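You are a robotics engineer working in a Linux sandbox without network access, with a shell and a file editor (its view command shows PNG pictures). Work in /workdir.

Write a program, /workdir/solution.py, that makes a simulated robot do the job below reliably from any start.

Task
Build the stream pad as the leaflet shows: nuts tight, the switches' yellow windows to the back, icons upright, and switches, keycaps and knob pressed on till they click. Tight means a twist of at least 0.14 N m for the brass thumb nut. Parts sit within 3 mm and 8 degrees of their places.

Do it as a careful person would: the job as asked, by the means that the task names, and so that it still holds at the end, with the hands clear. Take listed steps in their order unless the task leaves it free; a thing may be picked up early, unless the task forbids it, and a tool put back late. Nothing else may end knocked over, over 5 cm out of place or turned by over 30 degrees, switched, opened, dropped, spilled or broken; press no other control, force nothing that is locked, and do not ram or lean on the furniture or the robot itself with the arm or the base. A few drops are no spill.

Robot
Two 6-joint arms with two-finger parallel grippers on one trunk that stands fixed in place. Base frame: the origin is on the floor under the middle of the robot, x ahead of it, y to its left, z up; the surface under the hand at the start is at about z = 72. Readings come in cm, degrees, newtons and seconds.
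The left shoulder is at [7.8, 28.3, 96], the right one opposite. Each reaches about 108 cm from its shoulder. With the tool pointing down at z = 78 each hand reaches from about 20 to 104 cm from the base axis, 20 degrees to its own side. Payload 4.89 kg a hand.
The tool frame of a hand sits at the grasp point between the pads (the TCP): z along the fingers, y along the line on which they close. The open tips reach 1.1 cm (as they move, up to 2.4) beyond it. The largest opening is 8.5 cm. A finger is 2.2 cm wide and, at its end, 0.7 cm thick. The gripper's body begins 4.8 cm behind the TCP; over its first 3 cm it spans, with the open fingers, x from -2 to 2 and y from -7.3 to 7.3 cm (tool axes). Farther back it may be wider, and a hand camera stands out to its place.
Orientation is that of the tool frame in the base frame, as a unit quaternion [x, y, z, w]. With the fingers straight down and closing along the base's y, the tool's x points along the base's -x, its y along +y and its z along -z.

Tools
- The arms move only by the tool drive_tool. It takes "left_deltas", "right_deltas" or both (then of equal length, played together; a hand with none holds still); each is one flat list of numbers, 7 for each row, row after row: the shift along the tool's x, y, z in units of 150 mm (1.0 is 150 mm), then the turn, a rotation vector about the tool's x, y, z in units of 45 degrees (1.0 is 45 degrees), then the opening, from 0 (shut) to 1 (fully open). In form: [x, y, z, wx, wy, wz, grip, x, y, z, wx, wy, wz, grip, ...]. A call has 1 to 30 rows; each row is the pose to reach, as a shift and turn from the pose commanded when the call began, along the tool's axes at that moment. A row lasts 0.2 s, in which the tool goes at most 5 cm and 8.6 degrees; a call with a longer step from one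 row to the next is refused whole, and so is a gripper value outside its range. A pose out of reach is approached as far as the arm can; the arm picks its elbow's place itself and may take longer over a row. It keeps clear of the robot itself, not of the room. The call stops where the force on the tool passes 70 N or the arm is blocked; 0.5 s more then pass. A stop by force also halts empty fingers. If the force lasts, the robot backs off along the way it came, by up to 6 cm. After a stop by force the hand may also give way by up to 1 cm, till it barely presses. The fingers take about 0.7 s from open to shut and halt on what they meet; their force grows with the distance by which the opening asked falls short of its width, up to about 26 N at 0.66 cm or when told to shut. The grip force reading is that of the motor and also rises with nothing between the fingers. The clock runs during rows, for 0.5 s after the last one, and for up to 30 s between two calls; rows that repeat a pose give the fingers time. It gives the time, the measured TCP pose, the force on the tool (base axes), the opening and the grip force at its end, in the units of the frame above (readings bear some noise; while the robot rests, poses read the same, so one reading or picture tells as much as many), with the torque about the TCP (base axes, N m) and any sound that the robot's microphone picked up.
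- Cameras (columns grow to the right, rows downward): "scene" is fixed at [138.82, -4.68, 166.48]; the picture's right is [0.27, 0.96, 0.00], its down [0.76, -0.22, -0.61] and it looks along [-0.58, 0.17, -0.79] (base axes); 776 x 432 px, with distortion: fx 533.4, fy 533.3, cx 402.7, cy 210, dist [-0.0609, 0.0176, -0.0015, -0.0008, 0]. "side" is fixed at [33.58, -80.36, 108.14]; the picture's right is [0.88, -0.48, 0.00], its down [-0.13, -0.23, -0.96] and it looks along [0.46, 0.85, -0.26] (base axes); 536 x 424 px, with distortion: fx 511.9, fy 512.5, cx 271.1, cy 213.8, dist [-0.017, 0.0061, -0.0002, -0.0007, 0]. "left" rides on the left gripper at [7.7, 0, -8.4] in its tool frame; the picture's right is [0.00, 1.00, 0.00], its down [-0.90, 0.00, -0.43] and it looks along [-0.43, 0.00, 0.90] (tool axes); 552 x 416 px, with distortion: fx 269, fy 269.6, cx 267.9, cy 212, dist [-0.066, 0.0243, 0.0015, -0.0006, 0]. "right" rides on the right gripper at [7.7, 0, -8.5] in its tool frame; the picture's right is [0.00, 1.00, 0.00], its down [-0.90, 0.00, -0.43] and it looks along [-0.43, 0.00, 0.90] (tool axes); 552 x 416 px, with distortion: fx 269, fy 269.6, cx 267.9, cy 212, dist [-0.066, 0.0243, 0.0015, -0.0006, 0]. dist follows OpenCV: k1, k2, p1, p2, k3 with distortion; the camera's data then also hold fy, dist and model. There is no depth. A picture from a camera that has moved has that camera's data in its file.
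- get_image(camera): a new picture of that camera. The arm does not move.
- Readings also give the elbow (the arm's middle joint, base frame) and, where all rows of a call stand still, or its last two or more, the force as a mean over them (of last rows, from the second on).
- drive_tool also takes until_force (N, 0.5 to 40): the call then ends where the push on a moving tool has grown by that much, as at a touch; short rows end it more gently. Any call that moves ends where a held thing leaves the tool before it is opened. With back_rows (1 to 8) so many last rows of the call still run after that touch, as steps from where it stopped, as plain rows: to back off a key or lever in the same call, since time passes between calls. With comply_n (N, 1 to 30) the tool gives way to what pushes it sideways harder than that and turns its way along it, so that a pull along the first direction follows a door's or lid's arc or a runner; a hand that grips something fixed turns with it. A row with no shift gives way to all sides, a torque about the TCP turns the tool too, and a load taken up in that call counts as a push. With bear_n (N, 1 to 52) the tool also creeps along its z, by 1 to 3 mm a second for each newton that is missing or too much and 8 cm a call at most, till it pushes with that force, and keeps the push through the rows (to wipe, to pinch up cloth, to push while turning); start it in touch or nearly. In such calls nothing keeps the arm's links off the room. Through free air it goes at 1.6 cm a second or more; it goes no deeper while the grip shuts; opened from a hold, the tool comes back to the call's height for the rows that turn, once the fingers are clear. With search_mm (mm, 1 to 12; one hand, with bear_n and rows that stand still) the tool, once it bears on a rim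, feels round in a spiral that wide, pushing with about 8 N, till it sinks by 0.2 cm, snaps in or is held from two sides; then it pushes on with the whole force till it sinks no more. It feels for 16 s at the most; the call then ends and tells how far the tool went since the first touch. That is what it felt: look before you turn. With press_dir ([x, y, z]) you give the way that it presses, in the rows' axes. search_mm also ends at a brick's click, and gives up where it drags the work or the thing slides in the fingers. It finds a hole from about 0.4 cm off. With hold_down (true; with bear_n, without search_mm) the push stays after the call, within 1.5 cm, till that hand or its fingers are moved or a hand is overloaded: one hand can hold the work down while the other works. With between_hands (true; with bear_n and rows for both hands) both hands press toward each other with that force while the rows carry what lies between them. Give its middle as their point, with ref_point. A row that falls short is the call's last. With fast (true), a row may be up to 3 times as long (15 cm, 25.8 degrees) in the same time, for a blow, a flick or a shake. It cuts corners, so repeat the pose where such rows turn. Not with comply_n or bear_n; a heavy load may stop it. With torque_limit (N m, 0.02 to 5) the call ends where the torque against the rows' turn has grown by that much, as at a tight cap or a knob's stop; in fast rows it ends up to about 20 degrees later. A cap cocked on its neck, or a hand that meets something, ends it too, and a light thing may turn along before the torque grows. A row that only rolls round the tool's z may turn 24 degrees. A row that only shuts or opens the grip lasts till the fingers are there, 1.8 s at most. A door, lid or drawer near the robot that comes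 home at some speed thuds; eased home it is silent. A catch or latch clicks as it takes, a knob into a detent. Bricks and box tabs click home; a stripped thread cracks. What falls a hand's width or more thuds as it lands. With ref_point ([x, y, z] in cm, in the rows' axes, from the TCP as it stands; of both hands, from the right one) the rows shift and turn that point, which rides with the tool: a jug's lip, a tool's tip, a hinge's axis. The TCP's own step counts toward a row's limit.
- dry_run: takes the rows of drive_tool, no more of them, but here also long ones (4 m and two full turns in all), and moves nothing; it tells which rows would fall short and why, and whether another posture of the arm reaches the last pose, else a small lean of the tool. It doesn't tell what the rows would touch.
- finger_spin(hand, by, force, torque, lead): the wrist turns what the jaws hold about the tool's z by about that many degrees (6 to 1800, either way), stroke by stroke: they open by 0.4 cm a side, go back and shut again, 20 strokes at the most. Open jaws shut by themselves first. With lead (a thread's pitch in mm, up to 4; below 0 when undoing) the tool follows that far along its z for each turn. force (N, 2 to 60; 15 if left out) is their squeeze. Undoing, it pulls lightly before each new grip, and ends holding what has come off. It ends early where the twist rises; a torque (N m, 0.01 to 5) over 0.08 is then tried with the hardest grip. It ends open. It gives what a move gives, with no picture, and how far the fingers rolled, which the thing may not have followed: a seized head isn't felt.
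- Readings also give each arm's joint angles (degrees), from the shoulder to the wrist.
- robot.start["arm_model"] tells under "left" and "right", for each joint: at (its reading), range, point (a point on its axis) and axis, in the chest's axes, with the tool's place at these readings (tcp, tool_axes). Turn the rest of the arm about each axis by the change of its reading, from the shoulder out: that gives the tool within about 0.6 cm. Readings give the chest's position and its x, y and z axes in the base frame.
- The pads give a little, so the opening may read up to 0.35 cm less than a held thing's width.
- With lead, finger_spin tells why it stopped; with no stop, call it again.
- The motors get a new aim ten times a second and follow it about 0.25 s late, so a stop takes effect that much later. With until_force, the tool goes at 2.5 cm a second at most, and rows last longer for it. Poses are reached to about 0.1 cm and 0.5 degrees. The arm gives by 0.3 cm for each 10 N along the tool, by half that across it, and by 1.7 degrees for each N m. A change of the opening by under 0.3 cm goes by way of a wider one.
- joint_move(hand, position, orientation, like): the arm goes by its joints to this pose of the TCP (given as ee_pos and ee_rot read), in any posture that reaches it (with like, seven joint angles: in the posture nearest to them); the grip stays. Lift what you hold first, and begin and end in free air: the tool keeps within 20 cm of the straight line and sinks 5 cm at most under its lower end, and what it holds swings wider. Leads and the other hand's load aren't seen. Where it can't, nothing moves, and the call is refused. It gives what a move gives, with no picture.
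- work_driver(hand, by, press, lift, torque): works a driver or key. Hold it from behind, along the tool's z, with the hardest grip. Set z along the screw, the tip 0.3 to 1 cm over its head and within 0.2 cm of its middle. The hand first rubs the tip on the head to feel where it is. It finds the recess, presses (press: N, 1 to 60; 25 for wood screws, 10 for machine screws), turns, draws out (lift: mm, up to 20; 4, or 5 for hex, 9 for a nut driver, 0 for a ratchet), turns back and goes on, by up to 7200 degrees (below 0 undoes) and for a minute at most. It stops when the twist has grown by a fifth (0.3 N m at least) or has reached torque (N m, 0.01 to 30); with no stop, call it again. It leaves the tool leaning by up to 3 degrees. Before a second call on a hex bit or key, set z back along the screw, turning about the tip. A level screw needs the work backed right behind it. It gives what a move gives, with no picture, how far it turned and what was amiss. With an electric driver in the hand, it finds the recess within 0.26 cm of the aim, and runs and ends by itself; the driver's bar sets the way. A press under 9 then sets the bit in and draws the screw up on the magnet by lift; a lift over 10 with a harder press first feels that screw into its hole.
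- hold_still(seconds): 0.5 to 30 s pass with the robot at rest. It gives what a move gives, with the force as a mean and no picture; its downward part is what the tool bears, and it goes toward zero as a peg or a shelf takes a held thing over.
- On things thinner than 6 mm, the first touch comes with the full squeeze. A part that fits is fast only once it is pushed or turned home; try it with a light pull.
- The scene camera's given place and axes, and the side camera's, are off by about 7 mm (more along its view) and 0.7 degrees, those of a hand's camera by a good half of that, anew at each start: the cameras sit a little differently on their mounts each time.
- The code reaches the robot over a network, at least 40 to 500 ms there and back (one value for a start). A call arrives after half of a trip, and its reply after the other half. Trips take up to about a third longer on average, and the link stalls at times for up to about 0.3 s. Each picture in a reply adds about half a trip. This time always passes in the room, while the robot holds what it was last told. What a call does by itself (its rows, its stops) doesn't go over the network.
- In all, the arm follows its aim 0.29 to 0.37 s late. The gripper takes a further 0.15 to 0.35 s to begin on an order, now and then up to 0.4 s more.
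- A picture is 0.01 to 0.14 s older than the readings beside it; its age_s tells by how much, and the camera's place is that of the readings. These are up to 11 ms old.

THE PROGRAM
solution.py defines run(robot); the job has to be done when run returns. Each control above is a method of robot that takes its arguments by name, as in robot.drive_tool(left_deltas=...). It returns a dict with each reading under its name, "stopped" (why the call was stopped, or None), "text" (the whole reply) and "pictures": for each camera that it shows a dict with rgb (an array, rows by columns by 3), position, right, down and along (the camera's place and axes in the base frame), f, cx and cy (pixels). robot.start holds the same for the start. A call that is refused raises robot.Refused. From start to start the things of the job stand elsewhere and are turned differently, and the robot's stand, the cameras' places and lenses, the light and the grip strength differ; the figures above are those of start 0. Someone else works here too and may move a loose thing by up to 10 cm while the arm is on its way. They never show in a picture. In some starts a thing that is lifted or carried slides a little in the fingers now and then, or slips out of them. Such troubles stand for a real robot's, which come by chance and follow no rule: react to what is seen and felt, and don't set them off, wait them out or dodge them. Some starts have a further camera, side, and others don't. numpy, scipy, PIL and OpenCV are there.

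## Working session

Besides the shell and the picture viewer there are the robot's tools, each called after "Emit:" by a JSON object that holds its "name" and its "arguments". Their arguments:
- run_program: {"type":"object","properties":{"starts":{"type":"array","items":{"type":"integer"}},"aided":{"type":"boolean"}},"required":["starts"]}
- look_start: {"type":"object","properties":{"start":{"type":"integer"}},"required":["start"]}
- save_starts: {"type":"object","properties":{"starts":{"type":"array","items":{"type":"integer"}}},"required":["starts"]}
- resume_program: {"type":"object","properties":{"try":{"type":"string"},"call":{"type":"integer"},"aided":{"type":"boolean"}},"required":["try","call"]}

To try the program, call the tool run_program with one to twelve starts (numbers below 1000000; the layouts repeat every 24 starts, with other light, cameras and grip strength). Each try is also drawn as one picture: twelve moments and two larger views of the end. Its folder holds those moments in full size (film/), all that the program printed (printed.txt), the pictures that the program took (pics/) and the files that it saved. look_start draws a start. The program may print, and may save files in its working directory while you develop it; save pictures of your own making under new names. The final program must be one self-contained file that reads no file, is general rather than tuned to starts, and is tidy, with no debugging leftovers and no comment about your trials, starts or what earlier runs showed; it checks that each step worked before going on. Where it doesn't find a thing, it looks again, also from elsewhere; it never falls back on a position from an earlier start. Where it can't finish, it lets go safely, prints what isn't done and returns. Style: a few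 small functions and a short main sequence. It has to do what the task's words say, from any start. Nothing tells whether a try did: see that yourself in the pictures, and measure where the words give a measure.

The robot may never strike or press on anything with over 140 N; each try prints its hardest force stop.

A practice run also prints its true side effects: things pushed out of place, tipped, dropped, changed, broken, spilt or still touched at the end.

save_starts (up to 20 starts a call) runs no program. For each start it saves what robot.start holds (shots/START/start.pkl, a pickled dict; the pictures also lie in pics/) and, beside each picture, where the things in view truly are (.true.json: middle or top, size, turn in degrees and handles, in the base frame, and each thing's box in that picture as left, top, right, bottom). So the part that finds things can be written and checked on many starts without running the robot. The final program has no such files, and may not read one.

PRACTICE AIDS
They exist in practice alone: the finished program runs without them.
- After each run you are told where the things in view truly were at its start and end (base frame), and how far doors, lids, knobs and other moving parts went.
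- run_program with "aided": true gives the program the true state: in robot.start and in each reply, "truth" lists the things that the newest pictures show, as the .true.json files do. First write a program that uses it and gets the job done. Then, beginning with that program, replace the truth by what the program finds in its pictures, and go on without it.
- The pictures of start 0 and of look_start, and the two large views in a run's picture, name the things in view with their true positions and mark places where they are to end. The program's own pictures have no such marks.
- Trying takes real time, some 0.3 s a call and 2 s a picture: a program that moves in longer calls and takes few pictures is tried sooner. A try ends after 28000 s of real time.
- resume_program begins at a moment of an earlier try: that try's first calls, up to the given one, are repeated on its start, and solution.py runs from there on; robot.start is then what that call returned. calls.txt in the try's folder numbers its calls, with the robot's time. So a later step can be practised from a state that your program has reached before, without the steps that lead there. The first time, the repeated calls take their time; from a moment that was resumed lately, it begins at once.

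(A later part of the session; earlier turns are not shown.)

View /workdir/tmp/a.png

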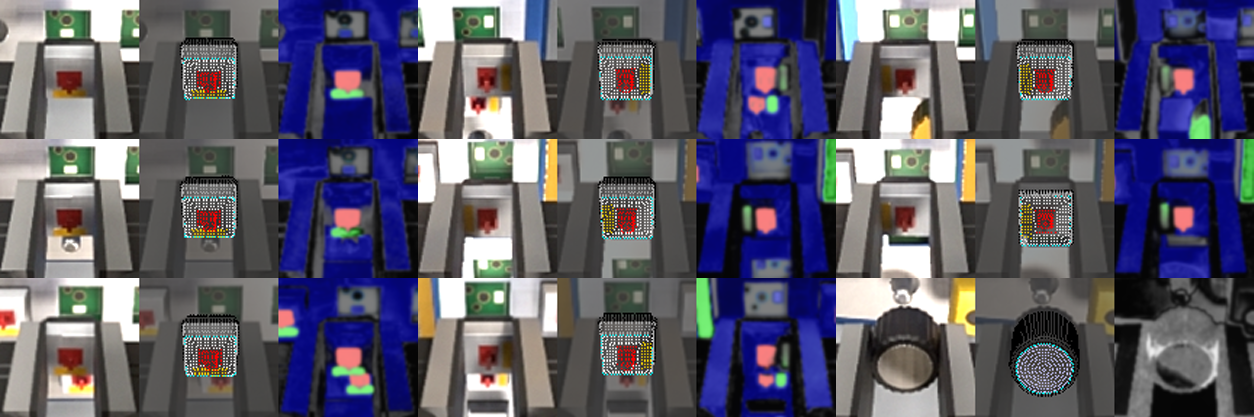

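```bash
cd /workdir && wc -l src/*.py && cat src/a_base.py src/b_view.py src/c_hand.py
```

```text
   62 src/a_base.py
   58 src/b_view.py
  118 src/c_hand.py
  107 src/d_shapes.py
  119 src/e_fit.py
  148 src/f_slabs.py
   69 src/g_detect.py
  231 src/h_bench.py
  166 src/i_grasp.py
  139 src/j_steps.py
   31 src/k_main.py
 1248 total
"""Builds the stream pad: three layers, two nuts, seven switches, seven keycaps and the knob.

Lengths are in cm and angles in degrees, in the robot's base frame. A pose is a pair (place, axes).
"""
import itertools
import re

import cv2
import numpy as np
from scipy.optimize import least_squares
from scipy.spatial.transform import Rotation

X, Y, Z = np.eye(3)
DOWN = np.diag([-1.0, 1.0, -1.0])


class Trouble(Exception):
    """A step went wrong in a way that another attempt may mend."""


class Failure(Exception):
    """The job can't go on."""


def turn(vector):
    """The rotation matrix of a rotation vector in degrees."""
    return Rotation.from_rotvec(vector, degrees=True).as_matrix()


def turn_vector(matrix):
    return Rotation.from_matrix(matrix).as_rotvec(degrees=True)


def unit(v):
    return v / np.maximum(np.linalg.norm(v, axis=-1, keepdims=True), 1e-9)


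def wrap(angle):
    return (angle + 180) % 360 - 180


def angle_between(a, b):
    return np.degrees(np.arccos(np.clip(np.sum(unit(a) * unit(b), axis=-1), -1, 1)))


def swing(a, b):
    """The rotation vector of the shortest turn from direction a to direction b."""
    return unit(np.cross(a, b)) * angle_between(a, b)[..., None]


def heading(axes):
    return np.degrees(np.arctan2(axes[1, 0], axes[0, 0]))


def tool_axes(yaw, pitch=0.0):
    """Fingers down and turned by yaw; a positive pitch points them away from the hand's camera."""
    return turn(yaw * Z) @ turn(-pitch * Y) @ DOWN


def lean_and_yaw(axes):
    lean = swing(-Z, axes[:, 2])
    return lean, heading(turn(-lean) @ axes @ DOWN)


# ---------------------------------------------------------------- the cameras

LENS_PLACE = np.array([7.69, 0, -8.46])
LENS_TILT = 25.5
LENS_AXES = turn(-LENS_TILT * Y) @ turn(90 * Z)


def board_colour(rgb):
    """The colour of the grey work board in a picture; all other colours are told relative to it."""
    pixels = rgb[::3, ::3].reshape(-1, 3) + 1.0
    red, green, blue = pixels.T
    grey = (abs(red / green - 1) < 0.12) & (abs(blue / green - 1.07) < 0.2) & (abs(green - 135) < 62)
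    return np.float32(np.median(pixels[grey], axis=0) if grey.sum() > 300 else (125, 127, 135))


class View:
    """A picture from a hand's camera. All views of a hand share its correction of the camera's mount."""

    def __init__(self, picture, mount):
        self.rgb, self.mount = picture["rgb"], mount
        axes = np.c_[picture["right"], picture["down"], picture["along"]]
        self.given = np.array(picture["position"], float), Rotation.from_matrix(axes).as_matrix()
        self.focal = np.array([picture["f"], picture.get("fy", picture["f"])])
        self.centre = np.array([picture["cx"], picture["cy"]])
        self.distortion = np.array(picture.get("dist", np.zeros(5)), float)
        self.grey = board_colour(self.rgb)

    @property
    def pose(self):
        place, axes = self.given
        return place + axes @ self.mount[:3], axes @ turn(self.mount[3:])

    @property
    def tool(self):
        axes = self.given[1] @ LENS_AXES.T
        return self.given[0] - axes @ LENS_PLACE, axes

    def project(self, points):
        place, axes = self.pose
        local = (points - place) @ axes
        x, y = np.moveaxis(local[..., :2] / np.maximum(local[..., 2:], 0.1), -1, 0)
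        k1, k2, p1, p2, k3 = self.distortion
        r = np.minimum(x * x + y * y, 3)
        gain = 1 + r * (k1 + r * (k2 + r * k3))
        bent = [x * gain + 2 * p1 * x * y + p2 * (r + 2 * x * x), y * gain + p1 * (r + 2 * y * y) + 2 * p2 * x * y]
        return np.stack(bent, -1) * self.focal + self.centre

    def colours(self, pixels):
        """The colours at a grid of pixel positions."""
        u, v = np.moveaxis(np.float32(pixels), -1, 0)
        return cv2.remap(self.rgb, u.copy(), v.copy(), cv2.INTER_CUBIC, borderMode=cv2.BORDER_REPLICATE) / self.grey


def aim_camera(target, axes, distance):
    """The tool's pose with these axes at which its camera faces the target from that far."""
    return target - axes @ (LENS_PLACE + distance * LENS_AXES[:, 2]), axes


# ---------------------------------------------------------------- the arms

FULL_OPENING = 8.5


def tip_reach(opening):
    """How far the fingertips stand beyond the TCP at this opening."""
    return np.interp(opening, [0, 1.7, 3.0, 4.2, 5.5, 7.0, 8.5], [2.41, 2.44, 2.35, 2.2, 1.97, 1.6, 1.08])


class Hand:
    """One arm: its kinematics, its moves and its camera."""

    def __init__(self, robot, name):
        self.robot, self.name, self.reply = robot, name, robot.start
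        model = robot.start["arm_model"][name]
        point, axis = np.array(model["point"]), np.array(model["axis"])
        self.base = point[0] + robot.start["chest position"]
        self.span = sum(np.linalg.norm(np.cross(point[b] - point[a], axis[1])) for a, b in ((1, 3), (3, 4)))
        self.offset = (point[5] - point[0]) @ axis[1]
        self.wrist = abs((point[6] - point[5]) @ axis[5])
        self.length = abs((model["tcp"] - point[5]) @ axis[6])
        self.mount, self.bias, self.biases = np.zeros(6), np.zeros(3), []
        self.aim, self.opening, self.load, self.sounds = self.pose, FULL_OPENING, [], []

    def look(self):
        """Take a picture. The camera's place also shows by how much the tool's reading is off."""
        view = View(self.robot.get_image(camera=self.name)["pictures"][self.name], self.mount)
        self.biases.append(view.tool[0] - self.read("ee_pos"))
        bias = np.median(self.biases[-9:], axis=0)
        self.aim, self.bias = (self.aim[0] + bias - self.bias, self.aim[1]), bias
        return view

    def read(self, key):
        return np.array(self.reply[f"{self.name}_{key}"])

    @property
    def pose(self):
        return self.read("ee_pos") + self.bias, Rotation.from_quat(self.read("ee_rot")).as_matrix()

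    @property
    def width(self):
        return float(self.read("grip_width"))

    def posture(self, place, axes):
        """The stretch that the arm has left at a pose, its heading and the wrist's roll."""
        wrist = place - self.length * axes[:, 2] - self.base
        pan = np.arctan2(wrist[1], wrist[0]) - np.arcsin(np.clip(self.offset / np.hypot(*wrist[:2]), -1, 1))
        side = np.array([-np.sin(pan), np.cos(pan), 0])
        link = unit(np.cross(axes[:, 2], side))
        slack = self.span - np.linalg.norm(wrist - self.wrist * link - self.offset * side)
        return slack, np.degrees(pan), np.degrees(np.arctan2(-link @ axes[:, 1], -link @ axes[:, 0]))

    def reaches(self, place, axes, margin=0.6):
        slack, pan, roll = self.posture(place, axes)
        sideways = abs(axes[:, 2] @ turn(pan * Z)[:, 1])
        return slack > margin and abs(roll) < 170 and sideways < 0.88

    def drive(self, poses, **options):
        """Play poses as rows. Returns why the call ended early, if it did."""
        place, axes = self.aim
        rows = [np.r_[axes.T @ (p - place) / 15, turn_vector(axes.T @ a) / 45, self.opening / FULL_OPENING]
                for p, a in poses]
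        self.reply = self.robot.drive_tool(**{self.name + "_deltas": np.ravel(rows).tolist()}, **options)
        self.sounds += re.findall(r"snap|click|pop|thud|crack", " ".join(re.findall(r"heard:.*", self.reply["text"])))
        fell_short = "out of reach" in self.reply["text"] and np.linalg.norm(self.pose[0] - poses[-1][0]) > 0.5
        short = self.reply["stopped"] or ("out of reach" if fell_short else None)
        self.aim = self.pose if short or "bear_n" in options else poses[-1]
        return short

    def line(self, first, last, step=4.8, sweep=8.4):
        """Poses along a straight line; the wrist rolls the way round that its joint allows."""
        (start, start_axes), (place, axes) = first, last
        (lean0, yaw0), (lean1, yaw1) = lean_and_yaw(start_axes), lean_and_yaw(axes)
        (_, pan0, roll0), (_, pan1, roll1) = self.posture(*first), self.posture(*last)
        expected = roll1 - roll0 + pan1 - pan0
        spin = expected + wrap(yaw1 - yaw0 - expected)
        lean = np.linalg.norm(lean1 - lean0)
        count = int(max(np.linalg.norm(place - start) / step, (abs(spin) + lean) / sweep)) + 1
        return [(start + (place - start) * u, turn(lean0 + (lean1 - lean0) * u) @ tool_axes(yaw0 + spin * u))
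                for u in np.arange(1, count + 1) / count]

    def move(self, place=None, axes=None, brisk=False):
        place = self.aim[0] if place is None else np.array(place, float)
        axes = self.aim[1] if axes is None else axes
        poses = self.line(self.aim, (place, axes), *((7, 18) if brisk else ()))
        for first in range(0, len(poses), 30):
            short = self.drive(poses[first:first + 30], **({"fast": True} if brisk else {}))
            if short:
                raise Trouble(f"{self.name} hand: {short}")

    def grip(self, opening):
        self.opening = float(np.clip(opening, 0, FULL_OPENING))
        self.drive([self.aim])

    def settle(self, place, axes, within=0.04):
        """Move to a pose and take out what the arm misses it by."""
        self.move(place, axes)
        for _ in range(3):
            miss = place - self.pose[0]
            if np.abs(miss).max() < within:
                break
            self.move(self.aim[0] + miss * 0.8)

    def feel(self, shift, force, step=0.2):
        """Move until something pushes back. Returns whether it did."""
        return bool(self.drive(self.line(self.aim, (self.aim[0] + shift, self.aim[1]), step), until_force=force))

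    def search(self, force=10):
        """Feel round for the hole under what the hand holds, and push it in."""
        self.drive([self.aim] * 3, bear_n=force, search_mm=3)

    def let_go(self, gap, rise):
        self.grip(self.width + gap)
        self.load = []
        self.move(self.aim[0] + rise * Z)
```

```bash
cd /workdir && cat src/d_shapes.py src/e_fit.py
```

```text
# ---------------------------------------------------------------- what the small parts look like

# Each material runs from its colour in shade to its colour in full light, relative to the board's.
MATERIALS = {
    "black": [(0.08, 0.08, 0.08), (0.5, 0.5, 0.47)],
    "ink": [(0.1, 0.1, 0.1), (0.5, 0.47, 0.42), (0.8, 0.65, 0.62)],
    "white": [(1.4, 1.33, 1.27), (2.35, 2.28, 2.15)],
    "housing": [(0.75, 0.74, 0.7), (1.9, 1.87, 1.75)],
    "steel": [(0.55, 0.55, 0.47), (1.0, 0.95, 0.9), (2.3, 2.25, 2.1)],
    "window": [(1.45, 1.05, 0.3), (2.0, 1.55, 0.55), (2.1, 1.75, 1.1), (1.5, 1.2, 0.65)],
    "stem": [(0.8, 0.22, 0.19), (1.2, 0.42, 0.37), (1.35, 0.68, 0.62), (1.6, 0.95, 0.88)],
    "brass": [(0.35, 0.32, 0.08), (0.6, 0.48, 0.22), (0.7, 0.48, 0.13), (1.1, 0.78, 0.27), (1.9, 1.45, 0.55), (2.2, 2.1, 1.8)],
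    "red": [(0.7, 0.2, 0.19), (1.07, 0.32, 0.28), (1.55, 0.55, 0.49), (1.75, 0.75, 0.67)],
    "orange": [(0.9, 0.44, 0.16), (1.25, 0.63, 0.23), (2.1, 1.15, 0.55)],
    "yellow": [(0.9, 0.71, 0.2), (2.15, 1.77, 0.65)],
    "green": [(0.22, 0.5, 0.28), (0.85, 1.65, 0.97)],
    "blue": [(0.23, 0.4, 0.65), (0.38, 0.64, 1.03), (0.72, 1.08, 1.68)],
    "purple": [(0.46, 0.32, 0.6), (1.33, 0.97, 1.66)],
    "pink": [(0.9, 0.51, 0.55), (2.1, 1.33, 1.38)],
}

# The icons' outlines in mm, to the right and upward on an upright keycap.
ICONS = {
    "yellow": [(-4.7, 1), (-3.4, 3.4), (0, 4.3), (3.4, 3.4), (4.7, 1), (3.4, -1.4), (-0.8, -2.4), (-3.8, -4.6), (-3.2, -1.5)],
    "orange": [(0, 5), (4.4, -0.2), (1.7, -0.2), (1.7, -4.7), (-1.7, -4.7), (-1.7, -0.2), (-4.4, -0.2)],
    "red": [(-4.9, 2.8), (1.6, 2.8), (1.8, 0.4), (5, 2.9), (5, -2.9), (1.8, -0.4), (1.6, -2.8), (-4.9, -2.8)],
    "pink": [(0, 3), (2.2, 4.3), (4.4, 3), (4.6, 0.8), (0, -4.7), (-4.6, 0.8), (-4.4, 3), (-2.2, 4.3)],
    "purple": [(-0.4, 5), (4, 2.6), (4, 1.4), (1.1, 1.6), (1.1, -3.4), (-1.3, -5), (-3.7, -3.4), (-3, -1), (-0.4, -0.5)],
    "blue": [(-4.8, 1.7), (-2, 1.7), (1.7, 4.6), (1.7, 1), (4.3, 2), (4.3, -2), (1.7, -1), (1.7, -4.6), (-2, -1.7), (-4.8, -1.7)],
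    "green": [(-3, 4.4), (4.6, 0), (-3, -4.4)],
}


def sphere_points(count):
    k = np.arange(count) + 0.5
    z, angle = 1 - 2 * k / count, k * np.pi * (3 - 5 ** 0.5)
    return np.c_[np.sqrt(1 - z * z) * np.cos(angle), np.sqrt(1 - z * z) * np.sin(angle), z]


DIRECTIONS = np.float32(sphere_points(160))


class Shape:
    """A square or round part as a cloud of surface points about its middle; x is its back and z its top.

    The profile lists (half width, height, material up to here) from the middle of the foot to that of the top.
    A mark is (material, height, outline); a rim is (half width, height, facing up or down) and shows as an edge.
    """

    def __init__(self, square, profile, rims, marks=(), spacing=0.09):
        self.square, self.height, self.rims = square, profile[-1][1], rims
        self.radii, self.levels = np.array([row[:2] for row in profile]).T - [[0], [self.height / 2]]
        steps = list(zip(profile, profile[1:])) + [((r + up * 0.04, z), (r - up * 0.04, z, "edge")) for r, z, up in rims]
        rings = [ring for step in steps for ring in self.rings(*step, spacing)]
        points, normals, names = (np.concatenate(column) for column in zip(*rings))
        for name, level, outline in marks:
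            inside = [cv2.pointPolygonTest(np.float32(outline) / 10, (-y, x), False) > 0 for x, y, _ in points]
            names[inside & (abs(points[:, 2] + self.height / 2 - level) < 0.01) & (names != "edge")] = name
        order = np.random.default_rng(0).permutation(len(points))
        self.points, self.normals = np.float32(points[order]), np.float32(normals[order])
        self.materials, self.material = np.unique(names[order], return_inverse=True)
        ahead = self.points + 0.3 * spacing * unit(self.normals)
        self.seen = ~np.any([self.contains(ahead + d * DIRECTIONS[:, None]) for d in (0.1, 0.25, 0.45, 0.7)], axis=0)

    def rings(self, start, end, spacing):
        """Rings of points on one step of the profile, with normals as long as the area they stand for."""
        (r0, z0, *_), (r1, z1, material) = start, end
        rows = max(round(np.hypot(r1 - r0, z1 - z0) / spacing), 1)
        for share in (np.arange(rows) + 0.5) / rows:
            r, z = r0 + (r1 - r0) * share, z0 + (z1 - z0) * share - self.height / 2
            count = 4 * max(round(2 * r / spacing), 1)
            angle = (np.arange(count) + 0.5) / count * 2 * np.pi
            facing = np.pi / 2 * (angle // (np.pi / 2) + 1) if self.square else angle
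            across = r * (angle % (np.pi / 2) / (np.pi / 4) - 1) * self.square
            out, along = np.c_[np.cos(facing), np.sin(facing)], np.c_[-np.sin(facing), np.cos(facing)]
            share_of_ring = r * (8 if self.square else 2 * np.pi) / count / rows
            yield (np.c_[r * out + across[:, None] * along, np.full(count, z)],
                   np.c_[(z1 - z0) * out, np.full(count, r0 - r1)] * share_of_ring, np.full(count, material, "U8"))

    def half_width(self, level):
        return np.interp(level, self.levels + 1e-6 * np.arange(len(self.levels)), self.radii, left=0, right=0)

    def contains(self, points):
        return np.linalg.norm(points[..., :2], np.inf if self.square else 2, -1) < self.half_width(points[..., 2])


def keycap(colour):
    ink = "ink" if colour in ("yellow", "pink") else "white"
    return Shape(True, [(0, 0, ""), (0.9, 0, colour), (0.76, 0.95, colour), (0, 0.95, colour)],
                 [(0.76, 0.95, 1), (0.9, 0, -1)], [(ink, 0.95, ICONS[colour])])


SHAPES = {
    "switch": Shape(True, [(0, 0, ""), (0.58, 0, "black"), (0.69, 0.2, "black"), (0.69, 0.5, "black"),
                           (0.78, 0.5, "black"), (0.78, 0.6, "black"), (0.74, 0.6, "black"), (0.68, 1.17, "housing"),
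                           (0.17, 1.17, "white"), (0.17, 1.6, "stem"), (0, 1.6, "stem")], [(0.68, 1.17, 1)],
                    [("stem", 1.17, [(-3.6, -2.8), (3.6, -2.8), (3.6, 2.8), (-3.6, 2.8)]),
                     ("window", 1.17, [(-4.8, 3.8), (4.8, 3.8), (4.8, 6.8), (-4.8, 6.8)])]),
    "nut": Shape(False, [(0, 0, ""), (0.65, 0, "brass"), (0.65, 0.5, "brass"), (1.1, 0.5, "brass"),
                         (1.1, 1.4, "brass"), (0, 1.4, "brass")],
                 [(1.07, 1.4, 1), (0.27, 1.4, 1), (0.65, 0, -1), (1.07, 0.5, -1)]),
    "knob": Shape(False, [(0, 0, ""), (0.95, 0, "black"), (0.92, 1.6, "black"), (0.75, 1.7, "black"),
                          (0, 1.7, "steel")], [(0.75, 1.7, 1)]),
    **{colour: keycap(colour) for colour in ICONS},
}


# ---------------------------------------------------------------- measuring a part's pose

def tones(colours):
    """Colours as brightness and two tints, scaled so that a distance of one is a visible difference."""
    red, green, blue = np.moveaxis(colours, -1, 0)
    light = (red + green + blue) / 3 + 0.35
    return np.float32(np.stack([np.log(light) / 0.11, (red - green) / light / 0.085, (blue - green) / light / 0.085], -1))


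def likeness(picture, samples):
    """For each pixel, how like the nearest of the sample colours it is, from 0 to 1."""
    picture, samples = tones(picture), tones(np.array(samples))
    squares = (picture ** 2).sum(-1) + np.min((samples ** 2).sum(-1) - 2 * picture @ samples.T, axis=-1)
    return 1 / (1 + squares / 3) ** 3


def shades(material, view, lights=(1,)):
    stops = np.array(MATERIALS[material])
    ramps = [np.linspace(a, b, 7) * light for a, b in zip(stops, stops[1:]) for light in lights]
    return np.minimum(np.concatenate(ramps), 255 / view.grey)


class Sight:
    """The patch of a view round a point, and how much each of its pixels speaks for each material."""
    HALF, PIXEL = 2.9, 0.04

    def __init__(self, view, middle, shaded=False):
        self.view, self.eye, self.lights = view, view.pose[0], (1, 0.7, 0.45) if shaded else (1,)
        self.range, ahead = np.linalg.norm(middle - self.eye), unit(middle - self.eye)
        down = unit(np.cross(ahead, view.pose[1][:, 0]))
        self.axes = np.c_[np.cross(down, ahead), down, ahead]
        ticks = np.arange(-self.HALF, self.HALF + 0.01, self.PIXEL)
        grid = np.stack(np.meshgrid(ticks, ticks), -1)
        self.colours = view.colours(view.project(middle + grid @ self.axes.T[:2]))
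        self.radius = np.linalg.norm(grid, axis=-1)
        ring = self.colours[::3, ::3][abs(self.radius[::3, ::3] - 2.35) < 0.55]
        cv2.setRNGSeed(0)
        _, labels, palette = cv2.kmeans(ring, 8, None, (cv2.TERM_CRITERIA_MAX_ITER, 8, 0), 1, cv2.KMEANS_PP_CENTERS)
        shares = np.minimum(np.bincount(labels.ravel(), minlength=8) / len(ring) * 10, 1)
        self.ground = np.max([share * likeness(self.colours, np.outer((0.7, 0.85, 1), colour))
                              for share, colour in zip(shares, palette)], axis=0)
        slope = np.linalg.norm(np.gradient(cv2.GaussianBlur(tones(self.colours), (0, 0), 1), axis=(0, 1)), axis=(0, 3))
        usual = cv2.GaussianBlur(slope, (0, 0), 4)
        self.edges = 4 * (slope - usual) / (usual + 0.3)
        self.maps = {}

    def evidence(self, shape):
        if shape not in self.maps:
            likes = {name: likeness(self.colours, shades(name, self.view, self.lights))
                     for name in shape.materials if name != "edge"}
            likeliest = np.max([self.ground, *likes.values()], axis=0) + 0.03
            votes = [(likes[name] - self.ground) / likeliest if name in likes else self.edges for name in shape.materials]
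            self.maps[shape] = np.float32([cv2.GaussianBlur(vote, (0, 0), 0.9) for vote in votes])
        return self.maps[shape]

    def score(self, shape, places, turns, count=None):
        """The area in square cm over which the picture agrees with each pose, less that where it doesn't."""
        points, normals, maps = shape.points[:count], shape.normals[:count], self.evidence(shape)
        toward = np.float32(unit(((self.eye - places)[:, None] @ turns)[:, 0]))
        areas = np.maximum(toward @ normals.T, 0) * shape.seen[np.argmax(toward @ DIRECTIONS.T, 1), :count]
        local = np.float32(self.axes.T @ turns) @ points.T + np.float32((places - self.eye) @ self.axes)[..., None]
        scale = np.float32(self.range) / local[:, 2]
        u, v = (np.clip((local[:, k] * scale + self.HALF) / self.PIXEL + 0.5, 0, len(maps[0]) - 1).astype(np.int32)
                for k in (0, 1))
        votes = maps[shape.material[:count], v, u]
        return (votes * areas * scale ** 2).sum(1) * len(shape.points) / len(points)


def total_score(sights, shape, places, turns, count=None):
    return np.mean([sight.score(shape, places, turns, count) for sight in sights], axis=0)


def climb(sights, shape, places, turns, steps, shifts=(X, Y, Z), spins=(X, Y, Z), count=None, brood=24):
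    """Improve each pose by ever smaller random steps along the given shifts and about the given axes."""
    rng = np.random.default_rng(0)
    for step in steps:
        shift = rng.normal(size=(len(places), brood, len(shifts))) @ shifts * step
        spin = rng.normal(size=(len(places), brood, len(spins))) @ spins * step * 70
        shift[:, 0] = spin[:, 0] = 0
        tried = (places[:, None] + shift).reshape(-1, 3), turn(spin.reshape(-1, 3)) @ turns.repeat(brood, 0)
        scores = total_score(sights, shape, *tried, count).reshape(-1, brood)
        weights = np.exp(-np.argsort(np.argsort(-scores), 1) / (0.12 * brood))[..., None]
        weights /= weights.sum(1, keepdims=True)
        places, turns = places + (weights * shift).sum(1), turn((weights * spin).sum(1)) @ turns
    scores = total_score(sights, shape, places, turns, count)
    order = np.argsort(-scores)
    return scores[order], places[order], turns[order]


def best_quarter(sights, shape, places, turns):
    """The poses, each turned about its own z by the number of right angles that fits best."""
    turns = turns[:, None] @ turn(np.outer((0, 90, 180, 270), Z))
    scores = total_score(sights, shape, places.repeat(4, 0), turns.reshape(-1, 3, 3)).reshape(-1, 4)
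    return places, turns[np.arange(len(places)), scores.argmax(1)]


def fit_upright(sights, shape, middle):
    """The score and the pose that best explain the sights if the part stands upright at that height."""
    turns = turn(np.outer(np.arange(0, 90, 15), Z))
    places = np.tile(middle, (len(turns), 1))
    _, places, turns = climb(sights, shape, places, turns, np.geomspace(0.3, 0.08, 6), (X, Y), (Z,), 400)
    poses = best_quarter(sights, shape, places[:3], turns[:3])
    return [column[0] for column in climb(sights, shape, *poses, np.geomspace(0.08, 0.015, 8), (X, Y), (Z,))]


def fit_pose(sights, shape, middle, shifts=(X, Y, Z)):
    """The score and the pose that best explain the sights, however the part lies."""
    tops = turn(swing(Z, np.r_[[Z], sphere_points(60)]))
    turns = tops[:, None] @ turn(np.outer(np.arange(0, 360, 22.5) if shape.square else [0], Z))
    places = np.tile(middle, (len(tops), 1))
    scores = total_score(sights, shape, places.repeat(turns.shape[1], 0), turns.reshape(-1, 3, 3), 300)
    turns = turns[np.arange(len(tops)), scores.reshape(len(tops), -1).argmax(1)]
    _, places, turns = climb(sights, shape, places, turns, np.geomspace(0.25, 0.1, 6), shifts, count=300)
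    poses = best_quarter(sights, shape, places[:16], turns[:16])
    _, places, turns = climb(sights, shape, *poses, np.geomspace(0.1, 0.05, 5), shifts)
    poses = best_quarter(sights, shape, places[:3], turns[:3])
    return [column[0] for column in climb(sights, shape, *poses, np.geomspace(0.05, 0.015, 8), shifts)]
```

```bash
cd /workdir && cat src/f_slabs.py src/g_detect.py
```

```text
# ---------------------------------------------------------------- measuring the flat things

class Slab:
    """A flat, oblong thing, posed by the middle of its top. A hole or rim is (x, y, height, half width, is round)."""

    def __init__(self, size, rise, colour, holes=(), ground=(1, 1, 1)):
        self.half, self.thickness, self.rise = np.array(size[:2]) / 2, size[2], rise
        self.colour, self.ground, self.holes = colour, ground, list(holes)
        self.points, self.directions = self.edges()

    def template(self, step):
        x, y = np.meshgrid(*(ticks(half + 1, step) for half in self.half), indexing="ij")
        image = np.where(((abs(x) < self.half[0]) & (abs(y) < self.half[1]))[..., None], self.colour, self.ground)
        for hx, hy, _, half, _ in self.holes:
            image[np.maximum(abs(x - hx), abs(y - hy)) < half] = 0.3
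        return cv2.GaussianBlur(np.float32(image), (0, 0), 0.7)

    def edges(self):
        """Points on the outline and on the rims, and the edge's direction at each."""
        rows = []
        for *middle, half, is_round in [(0, 0, 0, self.half, False)] + self.holes:
            half = np.r_[half * np.ones(2), 0]
            for out, along in turn(np.outer(np.arange(0, 360, 30 if is_round else 90), Z)).transpose(0, 2, 1)[:, :2]:
                spots = [0] if is_round else ticks(abs(along) @ half - 0.25, 0.25)
                rows += [np.r_[middle + out * half + along * spot, along] for spot in spots]
        return np.hsplit(np.array(rows), 2)


def ticks(half, step):
    return np.arange(-(half // step), half // step + 1) * step


KEYS = [np.array([x, y]) for x in (1.2, -1.2) for y in (-3.6, -1.2, 1.2, 3.6)]
STUDS = [np.array([0, 7.0]), np.array([0, -7.0])]
STUD_HOLES = [(*stud, 0, 0.29, True) for stud in STUDS]
KEY_HOLES = [(*key, 0, 0.71, False) for key in KEYS]
TABLE_COLOUR = (0.62, 0.78, 0.6)
BOARD = Slab((32, 76, 0.9), 0, (1, 1, 1), ground=TABLE_COLOUR)
CASE = Slab((6.95, 17.3, 1.6), 1.6, (0.35, 0.65, 1.2))
HOLDER = Slab((7.2, 14.4, 1.18), 1.18, (1.7, 1.65, 1.5), [(*key * 1.5, 0, 0.72, False) for key in KEYS])
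TRAY = Slab((18, 15, 3.5), 2.6, (1.7, 1.4, 0.4), ground=TABLE_COLOUR)
CIRCUIT = Slab((5.4, 16, 0.16), 1.14, (0.65, 1.05, 0.72), STUD_HOLES)
FOAM = Slab((5.4, 16, 0.33), 1.33, (0.48, 0.48, 0.46), STUD_HOLES + [(*key, 0, 0.88, False) for key in KEYS])
PLATE = Slab((5.4, 16, 0.15), 1.15, (1.4, 1.38, 1.3), STUD_HOLES + [(*KEYS[0], 0, 0.4, True)] + KEY_HOLES[1:])
LAYERS = (CIRCUIT, FOAM, PLATE)
CLEAR_ROWS = 245


def plan_view(views, middle, half, step):
    """The level plane round a point, pieced together from the views; rows run along x and columns along y."""
    x, y = np.meshgrid(ticks(half[0], step), ticks(half[1], step), indexing="ij")
    points = middle + np.stack([x, y, 0 * x], -1)
    pixels = [view.project(points) for view in views]
    nearest = np.argmin([abs(p[..., 1] - CLEAR_ROWS / 2 - 10) for p in pixels], axis=0)
    return sum(view.colours(p) * (nearest == k)[..., None] for k, (view, p) in enumerate(zip(views, pixels)))


def spot(views, slab, middle, half, step=0.2, yaws=range(-24, 25, 3)):
    """Search round a point for a slab. Returns how well its picture matches, and its pose."""
    image, template = tones(plan_view(views, middle, half, step)), tones(slab.template(step))
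    centre, best = (np.array(image.shape[:2]) - 1) / 2, (-1, None)
    for yaw in yaws:
        spin = cv2.getRotationMatrix2D(centre[::-1], -yaw, 1)
        turned = cv2.warpAffine(image, spin, image.shape[1::-1], borderMode=cv2.BORDER_REPLICATE)
        _, match, _, corner = cv2.minMaxLoc(cv2.matchTemplate(turned, template, cv2.TM_CCOEFF_NORMED))
        if match > best[0]:
            offset = (corner[::-1] + (np.array(template.shape[:2]) - 1) / 2 - centre) * step
            best = match, (middle + turn(yaw * Z) @ np.r_[offset, 0], turn(yaw * Z))
    return best


def find_edges(view, slab, pose, reach):
    """The slab's edge points that show near where the pose puts them, their pixels and the edges' normals."""
    points, directions = slab.points, slab.directions
    pixels = view.project(pose[0] + points @ pose[1].T)
    along = unit(view.project(pose[0] + (points + 0.01 * directions) @ pose[1].T) - pixels)
    across, offsets = along[:, ::-1] * (1, -1), ticks(reach + 1, 0.25)
    strips = sum(view.colours((pixels + k * along)[:, None] + offsets[:, None] * across[:, None]) for k in (-1, 0, 1))
    if slab is CASE:
        strips = 3 * strips / strips.mean(2, keepdims=True)
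    change = np.linalg.norm(strips[:, 6:] - strips[:, :-6], axis=2) / 3
    peak = np.clip(change.argmax(1), 1, change.shape[1] - 2)
    before, top, after = (change[np.arange(len(peak)), peak + k] for k in (-1, 0, 1))
    found = pixels + across * (offsets[peak + 3] + (before - after) / (before - 2 * top + after - 1e-6) / 8)[:, None]
    good = (top > 0.13) & (top >= before) & (top >= after) & (abs(pixels - view.centre) < view.centre - 12).all(1)
    return view, points[good], found[good], across[good]


def edge_misses(edges, pose):
    return np.concatenate([np.sum((view.project(pose[0] + points @ pose[1].T) - found) * across, 1)
                           for view, points, found, across in edges])


def moved(pose, values, shifts, spins):
    return pose[0] + values[:len(shifts)] @ shifts, turn(values[len(shifts):] @ spins) @ pose[1]


def refine(views, slab, pose, shifts=(X, Y), spins=(Z,), reaches=(5, 3, 1.5)):
    """Fit a slab's pose to its edges. Returns the share of its edges that were found in place, and the pose."""
    for reach in reaches:
        edges = [find_edges(view, slab, pose, reach) for view in views]
        fit = least_squares(lambda v: np.r_[edge_misses(edges, moved(pose, v, shifts, spins)), 0.1 * v],
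                            np.zeros(len(shifts) + len(spins)), loss="cauchy", f_scale=reach / 4)
        pose = moved(pose, fit.x, shifts, spins)
    return np.sum(abs(edge_misses(edges, pose)) < 0.7) / len(slab.points) / len(views), pose


def has_colour(views, slab, pose):
    """Whether the slab's borders at that pose look more like it than like any other piece of the pad."""
    points = pose[0] + np.array([(x, y, 0) for x in (-2.35, 2.35) for y in range(-7, 8)]) @ pose[1].T
    seen = tones(np.median([view.colours(view.project(points)[None])[0] for view in views], axis=(0, 1)))
    return slab is min((CASE, *LAYERS), key=lambda other: np.linalg.norm(tones(np.array(other.colour)) - seen))


def fit_slab(views, slab, pose, reaches=(5, 3, 1.5)):
    """Like refine, for a slab that may lie aslant; one of the wrong colour counts for nothing."""
    free = ((X, Y), (Z,)) if slab is CASE else ((X, Y, Z), (X, Y, Z))
    share, pose = refine(views, slab, pose, *free, reaches)
    return share * has_colour(views, slab, pose), pose


def search_slab(views, slab, middle, level):
    """The best fit of a slab that has been moved or dropped somewhere round a point."""
    fits = []
    for height in [middle[2]] if slab is CASE else level + np.array([0.2, 1.3, 2.5, 3.6]):
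        _, (place, axes) = spot(views, slab, np.r_[middle[:2], height], (22, 22), 0.25, range(-60, 61, 5))
        for slope in (0, -12, 12):
            fits.append(fit_slab(views, slab, (place, axes @ turn(slope * X * (slab is not CASE))), (10, 6, 3, 1.5)))
    return max(fits, key=lambda fit: fit[0])


def fit_mount(views, slab, pose):
    """Correct the camera's mount so that all views agree on the slab. Returns the median miss and the slab's pose."""
    mount = views[0].mount
    poses = [refine([view], slab, spot([view], slab, pose[0], slab.half + 3.5, 0.12)[1])[1] for view in views]
    for _ in range(3):
        edges = [find_edges(view, slab, seen, 1.5) for view, seen in zip(views, poses)]

        def all_misses(values):
            mount[:] = values[:6]
            return np.r_[edge_misses(edges, moved(pose, values[6:], np.eye(3), [Z])), 2 * mount]

        fit = least_squares(all_misses, np.r_[mount, np.zeros(4)], loss="soft_l1", f_scale=0.3)
        mount[:], pose = fit.x[:6], moved(pose, fit.x[6:], np.eye(3), [Z])
        poses = [pose] * len(views)
    return np.median(abs(fit.fun)), pose


# ---------------------------------------------------------------- finding the loose parts

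def disc(image, radius):
    """The image's mean over a disc of so many pixels round each pixel."""
    kernel = np.float32(np.hypot(*np.meshgrid(ticks(radius, 1), ticks(radius, 1))) <= radius)
    return cv2.filter2D(np.float32(image), -1, kernel / kernel.sum())


def blobs(view, level, step=0.16):
    """Yields the places of the part-sized spots that stand out in a view from above."""
    middle = np.r_[view.pose[0][:2], level]
    image = np.float32(plan_view([view], middle, (view.pose[0][2] - level) * np.array([1.0, 0.8]), step))
    ground = cv2.medianBlur(np.uint8(np.clip(image * 100, 0, 255)), 37) / np.float32(100)
    apart = np.min([np.linalg.norm(tones(image) - tones(ground * shade), axis=-1) for shade in (0.72, 0.86, 1.0)], 0)
    apart = np.clip(apart - 1.2, 0, 1)
    strength = cv2.GaussianBlur(1.25 * disc(apart, 1.0 / step) - disc(apart, 2.0 / step), (0, 0), 2)
    for pixel in np.argwhere((strength == cv2.dilate(strength, np.ones((13, 13)))) & (strength > 0.2)):
        place = middle + np.r_[(pixel - (np.array(strength.shape) - 1) / 2) * step, 0]
        if (abs(view.project(place) - (view.centre[0], CLEAR_ROWS / 2 + 8)) < (250, CLEAR_ROWS / 2 - 8)).all():
            yield place


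def likely_kinds(sight):
    """The kinds of part whose main colours fill the middle of a sight."""
    middle = sight.radius[::3, ::3] < 1.1
    colours, ground = sight.colours[::3, ::3][middle], sight.ground[::3, ::3][middle]
    share = {name: np.mean(likeness(colours, shades(name, sight.view)) > np.maximum(ground, 0.3)) for name in MATERIALS}
    share.update(nut=share["brass"], knob=share["black"], switch=share["black"] + share["white"] + 3 * share["stem"])
    return [kind for kind in SHAPES if share[kind] > 0.17]


LEAST_SCORE = {"switch": 0.7, "knob": 1.2, "nut": 2.0, **dict.fromkeys(ICONS, 1.6)}


class Part:
    """A small part at the pose that was measured or is wanted for it."""

    def __init__(self, kind, place, axes, score=0.0):
        self.kind, self.shape, self.place, self.axes, self.score = kind, SHAPES[kind], place, axes, score

    @property
    def tilt(self):
        return angle_between(self.axes[:, 2], Z)

    @property
    def box(self):
        yaw = heading(self.axes)
        points = self.shape.points @ self.axes.T @ turn(yaw * Z)
        half_x, half_y, top = points.max(0)
        sizes = (half_x, half_y, 0) if self.shape.square else (0, 0, np.hypot(*points.T[:2]).max())
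        return (*self.place[:2], yaw, *sizes, self.place[2] + top)

    def distance(self, place):
        return np.linalg.norm((self.place - place)[:2])

    def shows_in(self, view):
        score = Sight(view, self.place, shaded=True).score(self.shape, self.place[None], self.axes[None])[0]
        return score > 0.3 * LEAST_SCORE[self.kind]


def recognise(views, middle, shifts=(X, Y, Z)):
    """The part that the views show near a point, if there is one."""
    sights = [Sight(view, middle) for view in views]
    kinds = sorted({kind for sight in sights for kind in likely_kinds(sight)})
    fits = [(kind, *fit_pose(sights, SHAPES[kind], middle, shifts)) for kind in kinds]
    parts = [Part(kind, place, axes, score) for kind, score, place, axes in fits if score > LEAST_SCORE[kind]]
    return max(parts, key=lambda part: part.score, default=None)
```

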